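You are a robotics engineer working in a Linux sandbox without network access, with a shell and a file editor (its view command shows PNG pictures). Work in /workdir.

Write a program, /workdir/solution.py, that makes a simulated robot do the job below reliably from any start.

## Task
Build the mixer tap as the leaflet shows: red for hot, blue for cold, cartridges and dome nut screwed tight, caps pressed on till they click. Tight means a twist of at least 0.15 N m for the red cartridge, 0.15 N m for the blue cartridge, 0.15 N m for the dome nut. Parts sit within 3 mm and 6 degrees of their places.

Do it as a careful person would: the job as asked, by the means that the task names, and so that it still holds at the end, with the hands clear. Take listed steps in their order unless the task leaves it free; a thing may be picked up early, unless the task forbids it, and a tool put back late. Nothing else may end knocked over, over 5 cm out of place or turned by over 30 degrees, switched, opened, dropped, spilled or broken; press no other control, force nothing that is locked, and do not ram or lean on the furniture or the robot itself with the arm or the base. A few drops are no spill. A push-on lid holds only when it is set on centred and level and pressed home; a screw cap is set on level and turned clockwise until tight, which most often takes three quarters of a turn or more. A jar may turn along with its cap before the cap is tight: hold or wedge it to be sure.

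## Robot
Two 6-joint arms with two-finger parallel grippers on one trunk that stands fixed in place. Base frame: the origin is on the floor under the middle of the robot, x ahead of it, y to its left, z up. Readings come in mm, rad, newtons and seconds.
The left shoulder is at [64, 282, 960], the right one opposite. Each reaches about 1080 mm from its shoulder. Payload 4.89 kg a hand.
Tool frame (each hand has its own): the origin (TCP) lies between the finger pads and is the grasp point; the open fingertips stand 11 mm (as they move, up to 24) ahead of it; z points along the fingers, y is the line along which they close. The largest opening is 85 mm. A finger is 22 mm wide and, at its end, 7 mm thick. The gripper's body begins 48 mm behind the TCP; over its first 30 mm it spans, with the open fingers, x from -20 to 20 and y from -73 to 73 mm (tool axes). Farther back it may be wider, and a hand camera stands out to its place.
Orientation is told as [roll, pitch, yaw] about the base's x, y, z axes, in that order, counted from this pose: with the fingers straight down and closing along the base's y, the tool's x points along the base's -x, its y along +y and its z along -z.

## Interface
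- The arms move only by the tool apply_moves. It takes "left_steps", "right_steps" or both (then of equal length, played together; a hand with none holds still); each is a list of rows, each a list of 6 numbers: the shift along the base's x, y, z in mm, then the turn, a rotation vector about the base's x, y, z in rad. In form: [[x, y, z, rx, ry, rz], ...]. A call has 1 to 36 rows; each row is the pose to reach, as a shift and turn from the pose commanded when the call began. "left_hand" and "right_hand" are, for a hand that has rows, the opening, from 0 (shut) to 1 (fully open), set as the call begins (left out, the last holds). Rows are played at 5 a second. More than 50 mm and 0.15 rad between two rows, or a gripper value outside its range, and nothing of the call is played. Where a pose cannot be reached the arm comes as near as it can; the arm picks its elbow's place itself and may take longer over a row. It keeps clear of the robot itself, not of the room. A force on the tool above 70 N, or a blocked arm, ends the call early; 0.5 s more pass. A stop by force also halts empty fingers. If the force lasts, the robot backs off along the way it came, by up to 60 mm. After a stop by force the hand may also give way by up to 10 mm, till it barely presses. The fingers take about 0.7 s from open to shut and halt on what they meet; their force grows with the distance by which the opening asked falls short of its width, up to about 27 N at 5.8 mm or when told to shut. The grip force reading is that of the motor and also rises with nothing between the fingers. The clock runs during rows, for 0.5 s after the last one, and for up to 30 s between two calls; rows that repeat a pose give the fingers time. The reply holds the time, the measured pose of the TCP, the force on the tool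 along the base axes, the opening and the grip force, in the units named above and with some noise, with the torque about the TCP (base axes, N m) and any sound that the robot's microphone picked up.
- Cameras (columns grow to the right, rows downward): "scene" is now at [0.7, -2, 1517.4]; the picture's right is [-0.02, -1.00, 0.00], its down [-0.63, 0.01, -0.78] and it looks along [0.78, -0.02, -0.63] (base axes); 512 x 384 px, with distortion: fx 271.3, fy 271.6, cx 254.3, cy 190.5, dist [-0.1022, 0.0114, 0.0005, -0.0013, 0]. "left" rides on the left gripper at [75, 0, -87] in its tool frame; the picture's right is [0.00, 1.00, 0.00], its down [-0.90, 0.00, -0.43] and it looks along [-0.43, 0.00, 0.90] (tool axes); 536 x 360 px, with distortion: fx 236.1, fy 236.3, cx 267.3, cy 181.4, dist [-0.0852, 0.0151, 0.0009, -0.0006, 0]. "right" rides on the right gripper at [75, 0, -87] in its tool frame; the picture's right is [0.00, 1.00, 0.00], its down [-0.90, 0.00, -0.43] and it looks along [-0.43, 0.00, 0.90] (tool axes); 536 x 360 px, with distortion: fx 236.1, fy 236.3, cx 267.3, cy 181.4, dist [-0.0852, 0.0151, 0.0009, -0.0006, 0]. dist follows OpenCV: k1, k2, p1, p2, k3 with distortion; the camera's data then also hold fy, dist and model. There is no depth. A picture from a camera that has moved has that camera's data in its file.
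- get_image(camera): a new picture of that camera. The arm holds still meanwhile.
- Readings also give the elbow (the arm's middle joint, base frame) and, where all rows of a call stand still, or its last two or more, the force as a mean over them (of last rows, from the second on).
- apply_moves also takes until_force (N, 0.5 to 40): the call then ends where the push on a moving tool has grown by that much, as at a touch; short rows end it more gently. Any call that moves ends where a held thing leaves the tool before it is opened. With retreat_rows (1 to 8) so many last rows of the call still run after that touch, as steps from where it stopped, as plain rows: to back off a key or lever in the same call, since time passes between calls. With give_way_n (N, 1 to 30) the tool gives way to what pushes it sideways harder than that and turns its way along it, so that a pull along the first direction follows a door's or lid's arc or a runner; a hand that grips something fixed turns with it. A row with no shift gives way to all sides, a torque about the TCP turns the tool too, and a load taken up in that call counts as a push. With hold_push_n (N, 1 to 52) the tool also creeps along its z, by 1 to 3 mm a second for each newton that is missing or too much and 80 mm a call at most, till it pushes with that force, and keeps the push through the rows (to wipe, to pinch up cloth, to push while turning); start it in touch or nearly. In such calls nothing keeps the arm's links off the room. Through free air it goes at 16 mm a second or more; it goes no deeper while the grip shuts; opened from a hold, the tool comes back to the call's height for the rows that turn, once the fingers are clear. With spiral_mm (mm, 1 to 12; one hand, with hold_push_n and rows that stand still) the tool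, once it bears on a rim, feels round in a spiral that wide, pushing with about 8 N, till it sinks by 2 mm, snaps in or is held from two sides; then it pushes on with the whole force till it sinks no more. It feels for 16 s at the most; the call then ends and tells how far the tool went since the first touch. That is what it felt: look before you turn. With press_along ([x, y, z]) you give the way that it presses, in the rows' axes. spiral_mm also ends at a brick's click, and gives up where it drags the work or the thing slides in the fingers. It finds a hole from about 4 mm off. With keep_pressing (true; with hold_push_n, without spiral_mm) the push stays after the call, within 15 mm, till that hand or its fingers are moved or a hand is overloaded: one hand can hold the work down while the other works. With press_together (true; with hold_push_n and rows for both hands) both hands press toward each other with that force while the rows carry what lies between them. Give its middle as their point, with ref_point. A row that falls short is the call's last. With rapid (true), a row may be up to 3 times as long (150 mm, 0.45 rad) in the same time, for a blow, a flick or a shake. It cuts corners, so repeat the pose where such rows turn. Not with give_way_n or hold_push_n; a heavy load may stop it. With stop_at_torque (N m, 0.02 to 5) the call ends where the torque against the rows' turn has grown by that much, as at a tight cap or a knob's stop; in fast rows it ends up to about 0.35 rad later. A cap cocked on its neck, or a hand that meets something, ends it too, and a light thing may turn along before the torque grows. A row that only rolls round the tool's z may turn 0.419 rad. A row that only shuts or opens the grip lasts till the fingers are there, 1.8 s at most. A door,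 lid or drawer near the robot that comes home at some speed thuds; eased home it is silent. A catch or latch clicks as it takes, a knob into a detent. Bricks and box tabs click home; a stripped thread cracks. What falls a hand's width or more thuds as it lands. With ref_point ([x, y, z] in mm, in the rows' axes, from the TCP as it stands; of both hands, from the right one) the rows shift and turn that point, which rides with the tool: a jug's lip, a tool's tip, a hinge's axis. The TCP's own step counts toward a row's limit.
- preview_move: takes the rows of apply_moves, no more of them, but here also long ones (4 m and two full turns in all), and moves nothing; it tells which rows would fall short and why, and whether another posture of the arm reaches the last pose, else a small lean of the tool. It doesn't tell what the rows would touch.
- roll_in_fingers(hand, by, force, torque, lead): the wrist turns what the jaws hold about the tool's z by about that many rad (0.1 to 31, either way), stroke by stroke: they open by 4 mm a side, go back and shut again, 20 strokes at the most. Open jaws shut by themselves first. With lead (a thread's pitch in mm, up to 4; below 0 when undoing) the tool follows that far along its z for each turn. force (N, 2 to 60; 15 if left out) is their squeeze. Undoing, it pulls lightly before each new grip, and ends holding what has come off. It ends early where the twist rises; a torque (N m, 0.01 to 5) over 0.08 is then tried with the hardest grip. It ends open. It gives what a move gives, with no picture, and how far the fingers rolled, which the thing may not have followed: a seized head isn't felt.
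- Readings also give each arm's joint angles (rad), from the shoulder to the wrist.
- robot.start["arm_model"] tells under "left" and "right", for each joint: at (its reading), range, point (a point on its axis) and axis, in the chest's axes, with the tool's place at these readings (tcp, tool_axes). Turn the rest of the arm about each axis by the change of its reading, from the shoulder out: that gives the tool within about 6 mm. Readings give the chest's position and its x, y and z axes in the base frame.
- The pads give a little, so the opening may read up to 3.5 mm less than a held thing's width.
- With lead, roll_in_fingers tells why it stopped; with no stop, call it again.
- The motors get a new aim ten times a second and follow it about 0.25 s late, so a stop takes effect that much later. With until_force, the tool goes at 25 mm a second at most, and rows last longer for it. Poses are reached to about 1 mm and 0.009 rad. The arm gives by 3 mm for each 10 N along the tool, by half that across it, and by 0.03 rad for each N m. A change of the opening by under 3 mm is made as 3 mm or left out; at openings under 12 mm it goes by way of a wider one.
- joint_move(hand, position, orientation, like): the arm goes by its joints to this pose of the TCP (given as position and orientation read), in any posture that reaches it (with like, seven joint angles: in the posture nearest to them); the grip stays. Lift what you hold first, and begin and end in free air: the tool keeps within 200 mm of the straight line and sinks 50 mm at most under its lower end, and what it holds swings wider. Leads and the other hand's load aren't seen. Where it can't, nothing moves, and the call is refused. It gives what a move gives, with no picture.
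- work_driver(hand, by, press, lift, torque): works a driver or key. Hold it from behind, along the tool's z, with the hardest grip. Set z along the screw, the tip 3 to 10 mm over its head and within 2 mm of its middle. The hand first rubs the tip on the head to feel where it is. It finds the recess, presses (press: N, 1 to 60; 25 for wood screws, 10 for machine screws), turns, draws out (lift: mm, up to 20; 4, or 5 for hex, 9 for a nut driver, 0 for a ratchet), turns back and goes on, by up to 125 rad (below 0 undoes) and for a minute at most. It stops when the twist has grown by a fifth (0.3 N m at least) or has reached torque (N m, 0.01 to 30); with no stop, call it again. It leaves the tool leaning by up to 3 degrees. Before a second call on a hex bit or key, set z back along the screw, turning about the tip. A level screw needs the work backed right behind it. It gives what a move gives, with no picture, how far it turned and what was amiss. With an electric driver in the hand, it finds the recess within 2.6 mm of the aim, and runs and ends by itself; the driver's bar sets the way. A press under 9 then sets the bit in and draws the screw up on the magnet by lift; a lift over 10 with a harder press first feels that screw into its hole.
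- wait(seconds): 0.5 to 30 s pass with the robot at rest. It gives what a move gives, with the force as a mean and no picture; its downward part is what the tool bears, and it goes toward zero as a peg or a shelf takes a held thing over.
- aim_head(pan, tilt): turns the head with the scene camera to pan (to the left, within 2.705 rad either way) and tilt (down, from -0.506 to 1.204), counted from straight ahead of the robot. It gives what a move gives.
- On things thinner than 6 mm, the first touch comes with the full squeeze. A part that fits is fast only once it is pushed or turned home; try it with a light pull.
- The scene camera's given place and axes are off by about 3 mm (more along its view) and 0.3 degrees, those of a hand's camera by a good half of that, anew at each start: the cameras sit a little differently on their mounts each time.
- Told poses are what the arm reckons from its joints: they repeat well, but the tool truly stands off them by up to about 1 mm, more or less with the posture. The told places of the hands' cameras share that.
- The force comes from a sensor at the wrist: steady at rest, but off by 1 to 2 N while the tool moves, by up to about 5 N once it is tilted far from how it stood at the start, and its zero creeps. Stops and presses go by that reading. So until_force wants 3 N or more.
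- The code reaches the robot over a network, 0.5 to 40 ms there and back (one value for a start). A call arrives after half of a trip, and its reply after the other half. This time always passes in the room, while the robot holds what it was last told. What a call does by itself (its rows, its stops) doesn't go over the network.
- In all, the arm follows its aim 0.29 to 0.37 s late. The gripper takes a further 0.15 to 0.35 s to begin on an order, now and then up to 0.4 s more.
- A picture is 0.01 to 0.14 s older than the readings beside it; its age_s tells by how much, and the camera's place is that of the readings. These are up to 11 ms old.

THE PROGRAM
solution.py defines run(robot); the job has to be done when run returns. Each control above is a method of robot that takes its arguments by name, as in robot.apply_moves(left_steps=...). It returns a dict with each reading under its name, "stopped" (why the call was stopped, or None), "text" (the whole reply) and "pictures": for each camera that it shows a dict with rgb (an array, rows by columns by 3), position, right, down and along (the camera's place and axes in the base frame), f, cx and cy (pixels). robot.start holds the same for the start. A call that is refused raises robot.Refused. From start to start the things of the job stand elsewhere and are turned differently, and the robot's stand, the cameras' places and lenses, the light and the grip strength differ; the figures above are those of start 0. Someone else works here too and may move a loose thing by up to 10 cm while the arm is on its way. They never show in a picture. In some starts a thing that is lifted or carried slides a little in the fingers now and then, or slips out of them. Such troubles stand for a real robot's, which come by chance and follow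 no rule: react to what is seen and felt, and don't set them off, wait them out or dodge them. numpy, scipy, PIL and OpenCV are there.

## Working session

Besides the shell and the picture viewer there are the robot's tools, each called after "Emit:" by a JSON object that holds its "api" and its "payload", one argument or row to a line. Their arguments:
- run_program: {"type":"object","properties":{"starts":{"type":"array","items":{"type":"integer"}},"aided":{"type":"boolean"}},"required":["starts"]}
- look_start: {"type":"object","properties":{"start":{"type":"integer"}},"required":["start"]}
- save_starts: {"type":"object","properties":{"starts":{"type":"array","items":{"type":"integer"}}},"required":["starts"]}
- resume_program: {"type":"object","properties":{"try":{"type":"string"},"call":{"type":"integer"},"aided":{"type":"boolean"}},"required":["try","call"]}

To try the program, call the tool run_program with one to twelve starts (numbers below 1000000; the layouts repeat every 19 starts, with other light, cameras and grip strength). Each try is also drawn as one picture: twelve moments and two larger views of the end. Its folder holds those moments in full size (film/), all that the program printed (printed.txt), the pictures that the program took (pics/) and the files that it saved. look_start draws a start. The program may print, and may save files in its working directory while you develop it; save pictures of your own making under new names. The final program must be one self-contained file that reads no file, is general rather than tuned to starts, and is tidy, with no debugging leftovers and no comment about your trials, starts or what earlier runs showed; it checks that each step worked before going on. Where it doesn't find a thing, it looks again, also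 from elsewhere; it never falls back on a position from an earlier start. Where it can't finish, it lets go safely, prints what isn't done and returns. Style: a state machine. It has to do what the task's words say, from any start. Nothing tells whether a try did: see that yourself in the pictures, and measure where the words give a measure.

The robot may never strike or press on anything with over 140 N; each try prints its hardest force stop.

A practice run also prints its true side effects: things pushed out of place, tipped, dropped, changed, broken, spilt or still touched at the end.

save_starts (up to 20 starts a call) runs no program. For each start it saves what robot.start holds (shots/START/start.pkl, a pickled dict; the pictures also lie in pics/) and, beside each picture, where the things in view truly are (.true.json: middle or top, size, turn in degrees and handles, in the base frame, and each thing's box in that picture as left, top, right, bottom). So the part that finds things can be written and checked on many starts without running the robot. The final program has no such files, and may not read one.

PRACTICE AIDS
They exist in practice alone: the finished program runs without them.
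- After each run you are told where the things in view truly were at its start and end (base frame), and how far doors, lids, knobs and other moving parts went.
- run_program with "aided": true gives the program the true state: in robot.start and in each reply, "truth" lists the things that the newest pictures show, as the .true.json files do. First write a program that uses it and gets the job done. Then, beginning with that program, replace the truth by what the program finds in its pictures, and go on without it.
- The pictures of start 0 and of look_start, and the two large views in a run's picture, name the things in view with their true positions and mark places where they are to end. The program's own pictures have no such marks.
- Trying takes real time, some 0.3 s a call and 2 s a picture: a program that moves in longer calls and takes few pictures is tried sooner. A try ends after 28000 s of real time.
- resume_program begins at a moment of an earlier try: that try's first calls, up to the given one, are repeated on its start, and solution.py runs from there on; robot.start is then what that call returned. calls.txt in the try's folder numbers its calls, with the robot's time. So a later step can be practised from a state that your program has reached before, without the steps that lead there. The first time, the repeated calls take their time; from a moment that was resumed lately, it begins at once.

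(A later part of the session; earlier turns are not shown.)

```bash
cd /workdir; cat src/a_model.py src/b_arm.py
```

```text
"""Assembles a mixer tap with two arms.

Lengths are in mm and angles in rad. x and y are those of the base frame; heights count from the worktop.
"""
import math
from collections import namedtuple
from contextlib import suppress
from dataclasses import dataclass, replace
from enum import Enum, auto

import cv2
import numpy as np
from scipy import ndimage
from scipy.optimize import least_squares
from scipy.spatial.transform import Rotation

# ---------------------------------------------------------------- the tap

TRAY_FLOOR, TRAY_RIM, RIM_WIDTH = 4.0, 12.0, 4.0
TRAY_LENGTH, TRAY_DEPTH = 250.0, 205.0
LEAFLET_FOOT, LEAFLET_LEAN = 130.0, 0.55     # the leaflet stands this far behind the trays' middle and leans back
PLATE_TOP = 12.0
PLATE_LENGTH, PLATE_DEPTH, PLATE_MIDDLE = 210.0, 150.0, 34.5
DOT_HEIGHT = 12.4
DOT_SIZE = 22.0
DOT_TO_AXIS = 53.1
HOT, POST, COLD = -75.0, 0.0, 75.0
THREAD_LEAD = 1.5 / (2 * math.pi)
TUBE_RADIUS, TUBE_SLOPE = 8.5, 0.52


@dataclass(frozen=True, eq=False)
class Kind:
    """A sort of part. Its heights count from its foot."""
    name: str
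    width: float            # between the fingers
    grip: float             # height of the fingertips
    columns: tuple          # the room it takes, as (offset along its heading, radius, top)
    gauge: tuple            # when it is home, fingers that open this wide meet something at this height
    rest: float = TRAY_FLOOR
    stand: tuple = ()       # the columns of what it rests on in its tray
    slack: float = 16.0     # by how much the fingers open wider to come round it
    faces: int = 0          # ways round in which it can be gripped; 0 for any
    squeeze: float = 0.0    # the opening asked for to hold it
    short: float = 0.0      # how far above its seat the hand stops, to let go, screw or press
    thin: bool = False
    threaded: bool = False

    @property
    def height(self):
        return max(top for offset, _, top in self.columns if offset == 0)

    @property
    def opening(self):
        return self.width + self.slack


SEAL = Kind("rubber seal", 19, 2.5, ((0, 10, 8),), (0, 16), squeeze=16, short=13.5, thin=True)
RED_CARTRIDGE = Kind("red cartridge", 26, 10.0, ((0, 15, 19), (0, 11, 29), (0, 4, 65)), (14, 29),
                     stand=((0, 15, 6),), faces=6, short=5, threaded=True)
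BLUE_CARTRIDGE = replace(RED_CARTRIDGE, name="blue cartridge")
COVER = Kind("chrome cover", 44, 8.0, ((0, 22, 28),), (15, 28))
HANDLE = Kind("tap handle", 46, 5.0, ((0, 23, 22),), (15, 22), faces=8)
RED_CAP = Kind("red handle cap", 19, 3.5, ((0, 10, 13),), (0, 13), short=1.5, thin=True)
BLUE_CAP = replace(RED_CAP, name="blue handle cap")
RING = Kind("glide ring", 35, -1.0, ((0, 18, 5),), (26, 5), rest=12, stand=((0, 14, 3),), short=1, thin=True)
SPOUT = Kind("swivel spout", 35, 27.0, ((0, 18, 36), *((d, 10, min(70, 15 + d / 2)) for d in range(25, 150, 12))),
             (26, 36), stand=((0, 10, 32), (85, 12, 38)), slack=10, faces=2)
NUT = Kind("dome nut", 33, 4.0, ((0, 17, 22),), (0, 22), short=10, threaded=True)
CAPS = (RED_CAP, BLUE_CAP)

# One step of the leaflet: where along the body the part goes, and its foot's height at first touch and when home.
Step = namedtuple("Step", "kind place mouth seat")
LEAFLET = (
    Step(SEAL, HOT, 50, 34), Step(SEAL, COLD, 50, 34),
    Step(RED_CARTRIDGE, HOT, 50, 43.5), Step(BLUE_CARTRIDGE, COLD, 50, 43.5),
    Step(COVER, HOT, 108, 50), Step(COVER, COLD, 108, 50),
    Step(HANDLE, HOT, 108, 78), Step(HANDLE, COLD, 108, 78),
    Step(RED_CAP, HOT, 108, 101), Step(BLUE_CAP, COLD, 108, 101),
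    Step(RING, POST, 105, 46), Step(SPOUT, POST, 105, 51), Step(RING, POST, 105, 87),
    Step(NUT, POST, 105, 92),
)
BODY_COLUMNS = ((HOT, 25, 50), (COLD, 25, 50), (-40, 18, 30), (40, 18, 30),
                (POST, 18, 46), (POST, 10, 92), (POST, 4, 105))

# ---------------------------------------------------------------- geometry

UP = np.array([0.0, 0.0, 1.0])


def wrap(angle, period=2 * math.pi):
    return (angle + period / 2) % period - period / 2


def heading(angle):
    return np.array([math.cos(angle), math.sin(angle), 0.0])


def at_height(point, height):
    return np.array([point[0], point[1], height], float)


def apart(a, b):
    return math.hypot(a[0] - b[0], a[1] - b[1])


@dataclass(eq=False)
class Part:
    kind: Kind
    foot: np.ndarray
    yaw: float = 0.0
    score: float = 0.0

    def columns(self, shape=None):
        return [(*(self.foot + offset * heading(self.yaw))[:2], radius, self.foot[2] + top)
                for offset, radius, top in (self.kind.columns if shape is None else shape)]


class Slab(namedtuple("Slab", "at yaw length depth")):
    """A tray or the body's plate; at is the middle of the face that things rest on."""

    def inset(self, points):
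        """How far inside the outline some points lie."""
        return np.minimum(self.length / 2 - abs((points - self.at) @ heading(self.yaw)),
                          self.depth / 2 - abs((points - self.at) @ heading(self.yaw + math.pi / 2)))

    def outline(self, inset):
        along, across = (self.length / 2 - inset) * heading(self.yaw), (self.depth / 2 - inset) * heading(self.yaw + math.pi / 2)
        shares = np.linspace(-1, 1, 60)[:, None]
        return at_height(self.at, TRAY_RIM) + np.vstack([side * one + shares * other for side in (-1, 1)
                                                         for one, other in ((along, across), (across, along))])


class Body(namedtuple("Body", "x y yaw")):
    """The middle post's place, and the way from the hot side to the cold side."""

    def point(self, along, height, front=0.0):
        return at_height(self, height) + along * heading(self.yaw) + front * heading(self.front)

    @property
    def front(self):
        return self.yaw - math.pi / 2

    @property
    def plate(self):
        return Slab(self.point(POST, PLATE_TOP, PLATE_MIDDLE), self.yaw, PLATE_LENGTH, PLATE_DEPTH)

    def dots(self):
        return np.array([self.point(side, DOT_HEIGHT, DOT_TO_AXIS) for side in (HOT, COLD)])

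    def columns(self):
        return [(*self.point(along, 0)[:2], radius, top) for along, radius, top in BODY_COLUMNS]


class Room(namedtuple("Room", "columns plate trays")):
    """What is in the hand's way: upright columns (x, y, radius, top), the plate, the trays and all behind them."""

    def only(self, keep):
        return self._replace(columns=[column for column in self.columns if keep(column)])

    def gap(self, points):
        """The least gap between some points and the columns."""
        x, y, radius, top = np.reshape(self.columns, (-1, 4)).T
        beside = np.hypot(points[:, :1] - x, points[:, 1:2] - y) - radius
        return np.maximum(beside, points[:, 2:] - top).min(initial=math.inf)

    def ground(self, points, margin=0.0):
        """The height of the ground under some points, with its raised edges widened by a margin."""
        heights = np.where(self.plate.inset(points) > -margin, PLATE_TOP, 0.0)
        for tray in self.trays:
            inset = tray.inset(points)
            heights = np.maximum(heights, np.select([inset > RIM_WIDTH + margin, inset > -margin], [TRAY_FLOOR, TRAY_RIM]))
        return heights

    def skyline(self, points):
        """The height of the ground or of what stands on it, under some points."""
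        heights = self.ground(points)
        for x, y, radius, top in self.columns:
            heights = np.maximum(heights, top * (np.hypot(points[..., 0] - x, points[..., 1] - y) < radius))
        return heights

    @property
    def back(self):
        return max(slab.at[0] for slab in self.trays or [self.plate]) + LEAFLET_FOOT

    def holds(self, points, margin):
        """Whether some points lie on the stretch of worktop that the job takes up, and this far from the leaflet."""
        sides = [slab.at[1] for slab in (self.plate, *self.trays)]
        return ((points[..., 0] < self.back - margin) & (points[..., 0] > self.back - LEAFLET_FOOT - TRAY_DEPTH / 2 - 20)
                & (abs(points[..., 1] - (max(sides) + min(sides)) / 2) < (np.ptp(sides) + TRAY_LENGTH) / 2))

    def admits(self, points):
        return (points[:, 2] > np.maximum(self.ground(points, 2.0), (points[:, 0] - self.back) / LEAFLET_LEAN)).all()


class Pose(namedtuple("Pose", "at yaw tilt")):
    """A tool pose. The fingers close along a level line and lean by tilt towards the heading yaw."""

    @property
    def axes(self):
        c, s, ct, st = math.cos(self.yaw), math.sin(self.yaw), math.cos(self.tilt), math.sin(self.tilt)
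        return np.array([[-c * ct, -s, c * st], [-s * ct, c, s * st], [-st, 0.0, -ct]])

    def carries(self, points):
        """Where points, given in the tool's axes, are."""
        return self.at + points @ self.axes.T

    def raised(self, by):
        return self._replace(at=self.at + by * UP)

    def level_with(self, height):
        return self._replace(at=at_height(self.at, height))


def holding(foot, hold, yaw, tilt):
    """The pose that brings the point hold, given in the tool's axes, to foot."""
    return Pose(foot - Pose(None, yaw, tilt).axes @ hold, yaw, tilt)

# ---------------------------------------------------------------- the hand's shape


FINGER_HALF_WIDTH = 11.0
CAMERA_AT = np.array([75.0, 0.0, -87.0])
CAMERA_AXES = np.array([[0.0, 1.0, 0.0], [-0.903, 0.0, -0.43], [-0.43, 0.0, 0.903]]).T


def tip_length(opening):
    """How far the fingertips stand ahead of the TCP."""
    return math.sqrt(57.15 ** 2 - (opening / 2 - 4.9) ** 2) - 33.0


def tip_edge(opening, tilt):
    """The middle of the fingertips' lowest edge, in the tool's axes."""
    return np.array([FINGER_HALF_WIDTH * np.sign(tilt), 0.0, tip_length(opening)])


def finger_points(opening):
    inner, tip = opening / 2, tip_length(opening)
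    knuckle = max(inner + 30, 62)
    outline = ((11, inner, 0), (11, inner + 7, 0), (11, inner + 7, 10), (11, inner + 7, 20), (11, inner + 8, 30),
               (15, inner + 18, 40), (18, inner + 30, 50), (20, (inner + 30 + knuckle) / 2, 62), (20, knuckle, 75))
    return np.array([(across * x, side * y, tip - back) for x, y, back in outline
                     for side in (-1, 1) for across in (-1, -0.5, 0, 0.5, 1)])


def hand_points(opening):
    """Points on the outside of the fingers, the gripper's body, the wrist and the camera, in the tool's axes."""
    palm = [(x, y, -48) for x in (-20, 0, 20) for y in range(-40, 41, 10)]
    wrist = [radius * heading(a) - back * UP for a in np.arange(0, 2 * math.pi, 0.4)
             for radius, back in ((40, 78), (42, 110), (45, 150), (50, 190), (60, 240))]
    camera = [CAMERA_AT + (x, y, z) for x in (-20, -10, 0, 10, 20) for y in (-20, -10, 0, 10, 20) for z in (16, -20)]
    return np.vstack([finger_points(opening), palm, wrist, camera])


def hand_pieces(opening):
    """Convex pieces that cover the hand in its own camera's picture."""
    inner, tip = opening / 2 - 1, tip_length(opening) + 1
    finger = ((inner, tip), (inner + 9, tip), (inner + 15, tip - 32), (inner, tip - 32))
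    link = ((inner, tip - 30), (inner + 25, tip - 32), (56, -58), (max(inner - 10, 0), -58))
    palm = ((0, -52), (40, -52), (40, -70), (0, -70))
    return [np.array([(x, side * y, z) for y, z in outline for x in (-12, 12)])
            for outline in (finger, link, palm) for side in (-1, 1)]


def nominal_hold(kind, tilt):
    """Where a part's foot lies in the tool's axes when it is gripped as it should be."""
    lean = math.sin(tilt)
    across = (0.0 if kind is SPOUT else 14.0 if kind.thin else -6.0) * lean
    corner = kind.grip - 3.0 * abs(lean)
    under_tips = kind.grip if kind is SPOUT else corner + FINGER_HALF_WIDTH * abs(lean) - across * lean
    return np.array([across, 0.0, tip_length(kind.width)]) - under_tips * Pose(None, 0.0, tilt).axes[2]

# ---------------------------------------------------------------- moving an arm


ROLL_LIMIT = 2.95
SPARE_REACH = 5.0
USUAL_WORKTOP = 860.0
STILL = np.zeros(6)


class Trouble(Exception):
    """Something kept a state from doing its work."""


class Slipped(Trouble):
    """What the fingers held has left them."""


class Arm:
    def __init__(self, robot, side):
        self.robot, self.side = robot, side
        self.sign = 1.0 if side == "left" else -1.0
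        self.reading = robot.start
        self.worktop = USUAL_WORKTOP
        self.mount, self.gains = np.zeros(6), np.ones(3)
        self.calibrated = self.parked = self.snapped = False
        self.aim_at, self.aim_axes, self.samples = self.position, self.axes, 0

    def set_worktop(self, height):
        self.aim_at = self.aim_at + (self.worktop - height) * UP
        self.worktop = height

    @property
    def position(self):
        return np.array(self.reading[self.side + "_position"], float) - self.worktop * UP

    @property
    def axes(self):
        return Rotation.from_euler("xyz", self.reading[self.side + "_orientation"]).as_matrix() * (-1, 1, -1)

    @property
    def pose(self):
        axes = self.axes
        return Pose(self.position, math.atan2(-axes[0, 1], axes[1, 1]), math.atan2(-axes[2, 0], -axes[2, 2]))

    @property
    def opening(self):
        return self.reading[self.side + "_grip_width"]

    @property
    def force(self):
        return np.array(self.reading[self.side + "_ft_force"], float)

    def twist_about(self, point):
        """The torque on the tool about the upright line through a point."""
        return self.reading[self.side + "_wrist_torque"][2] + np.cross(self.position - point, self.force)[2] / 1000

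    def posture(self, pose):
        """The reach to spare, the wrist's roll and the arm's bearing at a pose."""
        axes = pose.axes
        x, y, z = pose.at - 242.0 * axes[:, 2] - (60.0, 420.0 * self.sign, 960.0 - self.worktop)
        bearing = math.atan2(y, x) + math.asin(134.0 * self.sign / max(math.hypot(x, y), 140.0))
        c, s = math.cos(bearing), math.sin(bearing)
        link = np.array([-axes[2, 2] * c, -axes[2, 2] * s, axes[0, 2] * c + axes[1, 2] * s])
        link /= math.sqrt(link @ link)
        spare = 816.5 - math.hypot((x - 100 * link[0]) * c + (y - 100 * link[1]) * s, z - 100 * link[2])
        return spare, math.atan2(-link @ axes[:, 1], -link @ axes[:, 0]), bearing

    def reaches(self, *poses):
        return all(spare >= SPARE_REACH and abs(roll) <= ROLL_LIMIT for spare, roll, _ in map(self.posture, poses))

    def unwound(self, pose):
        """The pose's yaw, counted so that the way between two such yaws stays within the wrist's range."""
        _, roll, bearing = self.posture(pose)
        return bearing + roll + wrap(pose.yaw - bearing - roll)

    def drawn_in(self, pose):
        """The pose, brought nearer to the shoulder as far as the reach demands."""
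        for _ in range(4):
            spare, _, bearing = self.posture(pose)
            if spare < SPARE_REACH - 1:
                pose = pose._replace(at=pose.at + (spare - SPARE_REACH + 1) * heading(bearing))
        return pose

    def play(self, rows, opening=None, **options):
        """Plays rows, and tells whether they were stopped."""
        if opening is not None:
            options[self.side + "_hand"] = min(opening / 85.0, 1.0)
        self.reading = self.robot.apply_moves(**{self.side + "_steps": [list(map(float, r)) for r in rows]}, **options)
        self.parked = False
        self.snapped = self.snapped or "snap" in self.reading["text"]
        stopped = self.reading["stopped"] or ""
        if stopped or "hold_push_n" in options:
            self.aim_at, self.aim_axes, self.samples = self.position, self.axes, 0
        else:
            self.aim_at = self.aim_at + rows[-1][:3]
            self.aim_axes = Rotation.from_rotvec(rows[-1][3:]).as_matrix() @ self.aim_axes
        if "left the tool" in stopped:
            raise Slipped("it slipped out of the fingers")
        return bool(stopped)

    def settle(self):
        """Takes a reading in free air into the belief of where the present command puts the tool."""
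        self.samples = min(self.samples + 1, 5)
        self.aim_at = self.aim_at + (self.position - self.aim_at) / self.samples
        error = Rotation.from_matrix(self.axes @ self.aim_axes.T).as_rotvec()
        self.aim_axes = Rotation.from_rotvec(error / self.samples).as_matrix() @ self.aim_axes

    def follow(self, path, stride=45.0, turn=0.14, **options):
        """Goes along a finely drawn path of poses, and tells whether it was stopped."""
        places = np.array([pose.at for pose in path])
        axes = np.array([pose.axes for pose in path])
        done = 0
        while done < len(path):
            turns = Rotation.from_matrix(axes[done:] @ self.aim_axes.T).as_rotvec()
            shifts = np.hstack([places[done:] - self.aim_at, turns])
            rows, last = [], STILL
            for row, ahead in zip(shifts, [*shifts[1:], None]):
                done += 1
                if (ahead is None or np.linalg.norm((ahead - last)[:3]) > stride
                        or np.linalg.norm((ahead - last)[3:]) > turn):
                    rows.append(row)
                    last = row
                    if len(rows) == 35 or np.linalg.norm(row[3:]) > 2.9:
                        break
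            if self.play(rows + rows[-1:] * (done == len(path)), **options):
                return True
        return False

    def go(self, *goals, **options):
        """Goes straight from goal to goal, and tells whether it was stopped."""
        path, start = [], self.pose._replace(at=self.aim_at)
        for goal in goals:
            yaws = self.unwound(start), self.unwound(goal)
            count = int(np.linalg.norm(goal.at - start.at) * 4 / options.get("stride", 12)
                        + 40 * (abs(yaws[1] - yaws[0]) + abs(goal.tilt - start.tilt))) + 1
            path += [self.drawn_in(Pose(start.at + share * (goal.at - start.at), yaws[0] + share * (yaws[1] - yaws[0]),
                                        start.tilt + share * (goal.tilt - start.tilt)))
                     for share in np.arange(1, count + 1) / count]
            start = goal
        return self.follow(path, **options)

    def travel(self, *goals, **options):
        """Goes through what should be free air."""
        for _ in range(2):
            if self.go(*goals, **options):
                break
            self.settle()
            if np.linalg.norm(self.position - self.drawn_in(goals[-1]).at) < 4:
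                return
            goals, self.samples = goals[-1:], 0
            self.settle()
        raise Trouble(f"the {self.side} hand did not get where it was sent")

    def feel(self, goal, stride, force):
        """Goes gently to a goal, and tells whether it met something on the way."""
        return self.go(goal, stride=stride, until_force=force)

    def feel_round(self):
        """Bears down and feels in a small spiral for the way in."""
        free = self.force[2]
        self.play([STILL] * 4, hold_push_n=10, spiral_mm=4, press_along=[0, 0, -1])
        if self.force[2] - free > 3:
            self.play([np.r_[0.5 * (self.force[2] - free) * UP, 0, 0, 0]])
            self.aim_at = self.position

    def set_fingers(self, opening):
        """Opens or shuts the fingers. A soft part may be reported as lost while they close on it."""
        for rows in (1, 4, 4):
            with suppress(Slipped):
                return self.play([STILL] * rows, opening)

    def park(self):
        if not self.parked:
            rest = Pose(np.array([450.0, 420.0 * self.sign, 260.0]), 0.0, 0.0)
            self.travel(self.pose.level_with(max(self.position[2], 190.0)), rest)
            self.parked = True

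    def look(self):
        return View(self.robot.get_image(camera=self.side)["pictures"][self.side], self.worktop, self.mount, self.gains)
```

```bash
cd /workdir; cat src/c_see.py src/d_plan.py
```

```text
# ---------------------------------------------------------------- seeing


def lens_pixels(lens, points):
    """Where points, given in a camera's axes, fall in its picture."""
    depth = np.maximum(points[..., 2], 1.0)
    x, y = np.clip(points[..., 0] / depth, -1.9, 1.9), np.clip(points[..., 1] / depth, -1.9, 1.9)
    k1, k2, p1, p2, k3 = lens["dist"]
    r2 = x * x + y * y
    gain = 1 + r2 * (k1 + r2 * (k2 + r2 * k3))
    return np.stack([lens["f"] * (x * gain + 2 * p1 * x * y + p2 * (r2 + 2 * x * x)) + lens["cx"],
                     lens["fy"] * (y * gain + p1 * (r2 + 2 * y * y) + 2 * p2 * x * y) + lens["cy"]], -1)


def sampled(picture, pixels, outside):
    """A picture's values at a table of pixels."""
    return cv2.remap(picture, *np.moveaxis(np.float32(pixels), -1, 0), cv2.INTER_LINEAR, borderValue=(outside,) * 4)


class View:
    """A picture, with its camera's place corrected by mount (a shift in mm and a turn in mrad) and its colours by gains."""

    def __init__(self, picture, worktop, mount=np.zeros(6), gains=np.ones(3)):
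        self.picture = picture
        self.rgb = np.float32(picture["rgb"] * gains)
        axes = np.array([picture["right"], picture["down"], picture["along"]], float).T
        self.eye = np.array(picture["position"], float) - worktop * UP + axes @ mount[:3]
        self.axes = axes @ Rotation.from_rotvec(mount[3:] * 1e-3).as_matrix()

    def project(self, points):
        return lens_pixels(self.picture, (points - self.eye) @ self.axes)

    def colours(self, points):
        """The colours seen at a table of points; not a number outside the picture."""
        return sampled(self.rgb, self.project(points), np.nan)


def level_grid(centre, half, step):
    ticks = np.arange(-half, half + step / 2, step)
    return np.stack([*np.meshgrid(ticks, ticks, indexing="ij"), np.zeros((len(ticks), len(ticks)))], -1) + centre


def peaks(score, size, least, most):
    """The indices of a table's highest local maxima, best first."""
    found = np.argwhere((score == ndimage.maximum_filter(score, size)) & (score > least))
    return [tuple(index) for index in sorted(found, key=lambda index: -score[tuple(index)])[:most]]


def redness(rgb):
    return (rgb[..., 0] - rgb[..., 1:].max(-1)) / (rgb.sum(-1) + 20)


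def blueness(rgb):
    return (rgb[..., 2] - rgb[..., :2].max(-1)) / (rgb.sum(-1) + 20)


def greenness(rgb):
    return (rgb[..., 1] - rgb[..., 0]) / (rgb.sum(-1) + 20)


BENCH_MIDDLE = np.array([750.0, 0.0, 0.0])
BENCH_HALF = 700.0
PLATE_TINT = np.array([0.93, 1.0, 1.05])


def plate_colours(view, body):
    """The colours on the bare middle of the plate."""
    spots = [[body.point(along, PLATE_TOP, front) for along in range(-40, 41, 8)] for front in (55, 65, 75, 85)]
    return view.colours(np.array(spots)).reshape(-1, 3)


def colour_gains(views, body):
    """The gains that take a camera's colour cast out of its pictures of the plate."""
    plate = np.nanmedian(np.vstack([plate_colours(view, body) for view in views]), axis=0)
    return PLATE_TINT * plate[1] / plate


def find_body(view):
    """Roughly finds the body by the red and the blue dot on its plain, dark plate."""
    grid = level_grid(at_height(BENCH_MIDDLE, DOT_HEIGHT), BENCH_HALF, 2.0)
    rgb = np.nan_to_num(view.colours(grid))
    tints = [ndimage.gaussian_filter(tint(rgb), 2.5) for tint in (redness, blueness)]
    best, best_score = None, 0.0
    for red in peaks(tints[0], 11, 0.05, 25):
        for blue in peaks(tints[1], 11, 0.05, 12):
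            span = grid[blue] - grid[red]
            misfit = abs(np.linalg.norm(span) - (COLD - HOT))
            if misfit > 15:
                continue
            yaw = math.atan2(span[1], span[0])
            body = Body(*(grid[red] + span / 2 + DOT_TO_AXIS * heading(yaw + math.pi / 2))[:2], yaw)
            plate = plate_colours(view, body)
            grey = plate.sum(1) + 20
            plain = np.median(np.ptp(plate, axis=1) / grey) + np.median(np.abs(grey / np.median(grey) - 1))
            score = min(tints[0][red], tints[1][blue], 0.15) + 0.15 - plain - 0.004 * misfit
            if score > best_score and np.median(grey) < 330:
                best, best_score = body, score
    return best


def dot_pixel(view, guess, tint):
    """The middle of one of the plate's dots in a picture; None unless it is seen whole."""
    centre = guess
    for half in (26, 16, 16):
        grid = level_grid(centre, half, 0.25)
        rgb = view.colours(grid)
        shade = np.nan_to_num(tint(rgb))
        core = shade > 0.6 * np.percentile(shade, 95)
        labels, count = ndimage.label(core)
        if not count or np.percentile(shade, 95) < 0.08:
            return None
        core = labels == 1 + np.argmax(np.bincount(labels.ravel())[1:])
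        centre = grid[core].mean(0)
    radius = np.linalg.norm(grid - centre, axis=-1)
    if np.isnan(rgb[radius < 15]).any():
        return None
    plate, paint = np.median(rgb[(radius > 13) & (radius < 15)], axis=0), np.median(rgb[radius < 8], axis=0)
    chroma = paint - plate - (paint - plate) @ plate / (plate @ plate) * plate
    share = np.nan_to_num((rgb - plate) @ chroma / (chroma @ chroma))
    weight = np.clip(2 * share - 0.5, 0, 1) * (radius < 14)
    centre = (grid * weight[..., None]).sum((0, 1)) / weight.sum()
    spread = np.linalg.eigvalsh(np.cov((grid - centre)[..., :2].reshape(-1, 2).T, aweights=weight.ravel()))
    sizes = 4 * np.sqrt(spread)
    return view.project(centre) if abs(sizes.mean() - DOT_SIZE) < 3 and np.ptp(sizes) < 1.0 else None


def dot_pixels(view, body):
    """Both dots in a picture, looked for where the body is believed to be and then everywhere."""
    for search in (False, True):
        guess = find_body(view) if search else body
        if guess is not None:
            pixels = [dot_pixel(view, dot, tint) for dot, tint in zip(guess.dots(), (redness, blueness))]
            if all(pixel is not None for pixel in pixels):
                return np.array(pixels)
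    return None


def body_in_place(view, body):
    """Whether a dot is seen where it is believed to be, and none elsewhere."""
    pixels = [dot_pixel(view, dot, tint) for dot, tint in zip(body.dots(), (redness, blueness))]
    errors = [np.linalg.norm(pixel - view.project(dot)) for pixel, dot in zip(pixels, body.dots()) if pixel is not None]
    return max(errors, default=math.inf) < 1.2


def fit_body(view, pixels, body):
    """The body's pose that explains its dots in one picture."""
    def misfit(x):
        return np.r_[(view.project(Body(*x[:3]).dots() + x[3] * UP) - pixels).ravel(), 0.1 * x[3]]
    fit = least_squares(misfit, np.r_[body, 0.0], x_scale=(1, 1, 0.01, 1))
    return Body(*fit.x[:3]) if np.abs(fit.fun).max() < 0.8 else None


def fit_mount(shots, body, worktop, worktop_doubt):
    """A hand camera's mount, the body's pose and the worktop's height from several pictures of the dots."""
    def misfit(x):
        seen = [View(picture, x[9], x[:6]).project(Body(*x[6:9]).dots()) - pixels for picture, pixels in shots]
        return np.r_[np.ravel(seen), 0.15 * x[:6] / (1.5, 1.5, 2.5, 4, 4, 4), 0.15 * (x[9] - worktop) / worktop_doubt]
    fit = least_squares(misfit, np.r_[np.zeros(6), body, worktop], x_scale="jac")
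    return fit.x[:6], Body(*fit.x[6:9]), fit.x[9], np.abs(fit.fun).max()


def find_trays(view):
    """Roughly finds the green and the blue-green tray."""
    grid = level_grid(at_height(BENCH_MIDDLE, TRAY_FLOOR), BENCH_HALF, 5.0)
    rgb = np.nan_to_num(view.colours(grid))
    green = greenness(rgb) > 0.08
    labels, count = ndimage.label(ndimage.binary_opening(ndimage.binary_fill_holes(green), iterations=2))
    patches = [grid[labels == label + 1] for label in range(count)]
    return [Slab(at_height((patch.min(0) + patch.max(0)) / 2, TRAY_FLOOR), math.pi / 2, TRAY_LENGTH, TRAY_DEPTH)
            for patch in patches if len(patch) > 500 and patch[:, 0].min() < 900]


def fit_tray(view, tray):
    """The tray's pose, near a guess, at which its rim best parts green from the worktop."""
    for half, step in ((24, 3), (3, 0.5)):
        shifts, best = level_grid(np.zeros(3), half, step).reshape(-1, 1, 3), (-math.inf, tray)
        for yaw in tray.yaw + np.arange(-half, half + 0.1, step) / 200:
            turned = tray._replace(yaw=yaw)
            inner, outer = (np.clip(greenness(view.colours(turned.outline(inset) + shifts)), 0, 0.08) for inset in (step + 1, -step - 1))
            scores = np.nansum(inner - outer, axis=1)
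            best = max(best, (scores.max(), turned._replace(at=tray.at + shifts[scores.argmax(), 0])), key=lambda pair: pair[0])
        tray = best[1]
    return tray

# ---------------------------------------------------------------- choosing poses


TILTS = np.radians([0] + [sign * size for size in (5, 10, 14, 18, 22, 26, 30, 35) for sign in (1, -1)])
ANY_YAW = np.radians(np.arange(-180, 180, 10))
LEAST_GAP = 3.0

Grasp = namedtuple("Grasp", "cost arm part pose placing")
Strokes = namedtuple("Strokes", "cost arm tilt first last")


def grip_yaws(kind, yaw):
    if not kind.faces:
        return ANY_YAW
    across_flats = 0.0 if kind is HANDLE else math.pi / 2
    return yaw + across_flats + 2 * math.pi * np.arange(kind.faces) / kind.faces


def pose_cost(arm, pose, points, room, rise):
    """How awkward it is to come down to a pose from rise above it; infinite where that can't be done."""
    if not arm.reaches(pose, pose.raised(rise)):
        return math.inf
    points = pose.carries(points)
    gap = room.gap(points)
    if gap < LEAST_GAP or not room.admits(points):
        return math.inf
    return 0.6 * max(0.0, 12.0 - gap) + 0.7 * abs(arm.posture(pose)[1])


def best_pose(arm, opening, foot, hold, yaws, tilt, room, rise):
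    """The cost and the pose of the handiest of some ways to hold a part at foot."""
    points = hand_points(opening)
    poses = [holding(foot, hold, yaw, tilt) for yaw in yaws]
    return min(((pose_cost(arm, pose, points, room, rise), pose) for pose in poses), key=lambda pair: pair[0])


def touching_pose(arm, spot, opening, yaws, room):
    """The most upright pose that brings the fingertips to a spot."""
    for tilt in TILTS:
        cost, pose = best_pose(arm, opening + 16, spot + UP, tip_edge(opening, tilt), yaws, tilt, room, max(120 - spot[2], 20))
        if cost < math.inf:
            return pose.raised(-1)
    raise Trouble(f"the {arm.side} hand can't reach there")


def placing_yaws(kind, body, turned):
    """The tool's yaws at which a part, held turned by so much from the tool, sits the right way round."""
    if kind is SPOUT:
        return [body.front - turned]
    return grip_yaws(kind, body.yaw - turned) if kind is HANDLE else ANY_YAW


def plan_grasp(arms, part, body, target, room, clear):
    """The best way to take a part so that the same grip can bring it to target."""
    kind, best = part.kind, Grasp(math.inf, None, part, None, None)
    around = room.only(lambda column: apart(column, target) > 5)
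    yaws = grip_yaws(kind, part.yaw)
    for tilt in TILTS:
        hold = nominal_hold(kind, tilt)
        for arm in arms:
            for choice in (yaws[:, None] if kind is SPOUT else [yaws]):
                cost = 30 * abs(tilt)
                if cost < best.cost:
                    taking, pose = best_pose(arm, kind.opening, part.foot, hold, choice, tilt, room, 80.0)
                    turned = part.yaw - pose.yaw
                    bringing, placing = best_pose(arm, kind.opening, target, hold, placing_yaws(kind, body, turned),
                                                  tilt, around, clear - target[2])
                    if cost + taking + bringing < best.cost:
                        best = Grasp(cost + taking + bringing, arm, part, pose, placing)
    return best


def stroke_end(arm, kind, foot, hold, yaw, tilt, room, way):
    """How far round, one way or the other, the hand can swing about a part from a yaw."""
    points = hand_points(kind.opening)
    while True:
        pose = holding(foot, hold, yaw + 0.05 * way, tilt)
        if pose_cost(arm, pose, points, room, 10.0) == math.inf:
            return yaw
        yaw = pose.yaw


def plan_strokes(arms, holder, kind, foot, room):
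    """The arm, tilt and range of yaws with which a part is screwed home in few strokes."""
    best = Strokes(math.inf, None, 0.0, 0.0, 0.0)
    for tilt in TILTS[TILTS >= 0]:
        hold = nominal_hold(kind, tilt)
        for arm in arms:
            cost, pose = best_pose(arm, kind.opening, foot, hold, ANY_YAW, tilt, room, 25.0)
            if cost < math.inf:
                first, last = (stroke_end(arm, kind, foot, hold, arm.unwound(pose), tilt, room, way) for way in (1, -1))
                if first - last > math.pi / 3:
                    cost = kind.short / THREAD_LEAD / (first - last - 0.5) + 40 * tilt + 4 * (arm is not holder)
                    best = min(best, Strokes(cost, arm, tilt, first, last), key=lambda strokes: strokes.cost)
    return best


def sees_dots(pose, body, riding, room):
    """Whether neither the hand, its load nor the tap would hide the plate's dots from the hand's camera."""
    rims = np.array([dot + 15 * heading(a) for dot in body.dots() for a in np.arange(0, 6.2, 0.5)])
    eye = pose.at + pose.axes @ CAMERA_AT
    rays = (rims - eye) @ pose.axes @ CAMERA_AXES
    slopes = rays[:, :2] / rays[:, 2:]
    if np.abs(slopes[:, 0]).max() > 0.95 or slopes[:, 1].min() < -0.68 or slopes[:, 1].max() > 0.3:
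        return False
    near = (riding - CAMERA_AT) @ CAMERA_AXES
    near = near[near[:, 2] > 20]
    if np.linalg.norm(slopes[:, None] - near[:, :2] / near[:, 2:], axis=-1).min() < 0.08:
        return False
    line = (rims + np.linspace(0, 0.6, 25)[:, None, None] * (eye - rims)).reshape(-1, 3)
    return room.gap(line) > 0


def dot_lookouts(arm, near, body, riding, room, swings):
    """Poses from which the hand's camera sees both dots, those most like near first. None lies far behind the tap."""
    ticks = np.arange(-160, 161, 20)
    shifts = sorted(((dx, dy, swing) for dx in ticks for dy in ticks for swing in swings),
                    key=lambda shift: math.hypot(*shift[:2]) + 120 * abs(shift[2]))
    for dx, dy, swing in shifts:
        pose = Pose(near.at + (dx, dy, 0), near.yaw + swing, near.tilt)
        farthest = max(pose.at[0], (pose.at + pose.axes @ CAMERA_AT)[0])
        if farthest < body.x + 120 and arm.reaches(pose) and sees_dots(pose, body, riding, room):
            yield pose


def overhead(arm, point, height, swing=0.0):
    """A pose from which the hand's camera has a clear look down on a point."""
    yaw = arm.posture(Pose(at_height(point, height), 0.0, 0.0))[2] - 0.16 * arm.sign + swing
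    return Pose(at_height(point, height) + (0 if swing else 30) * heading(yaw), yaw, 0.0)
```

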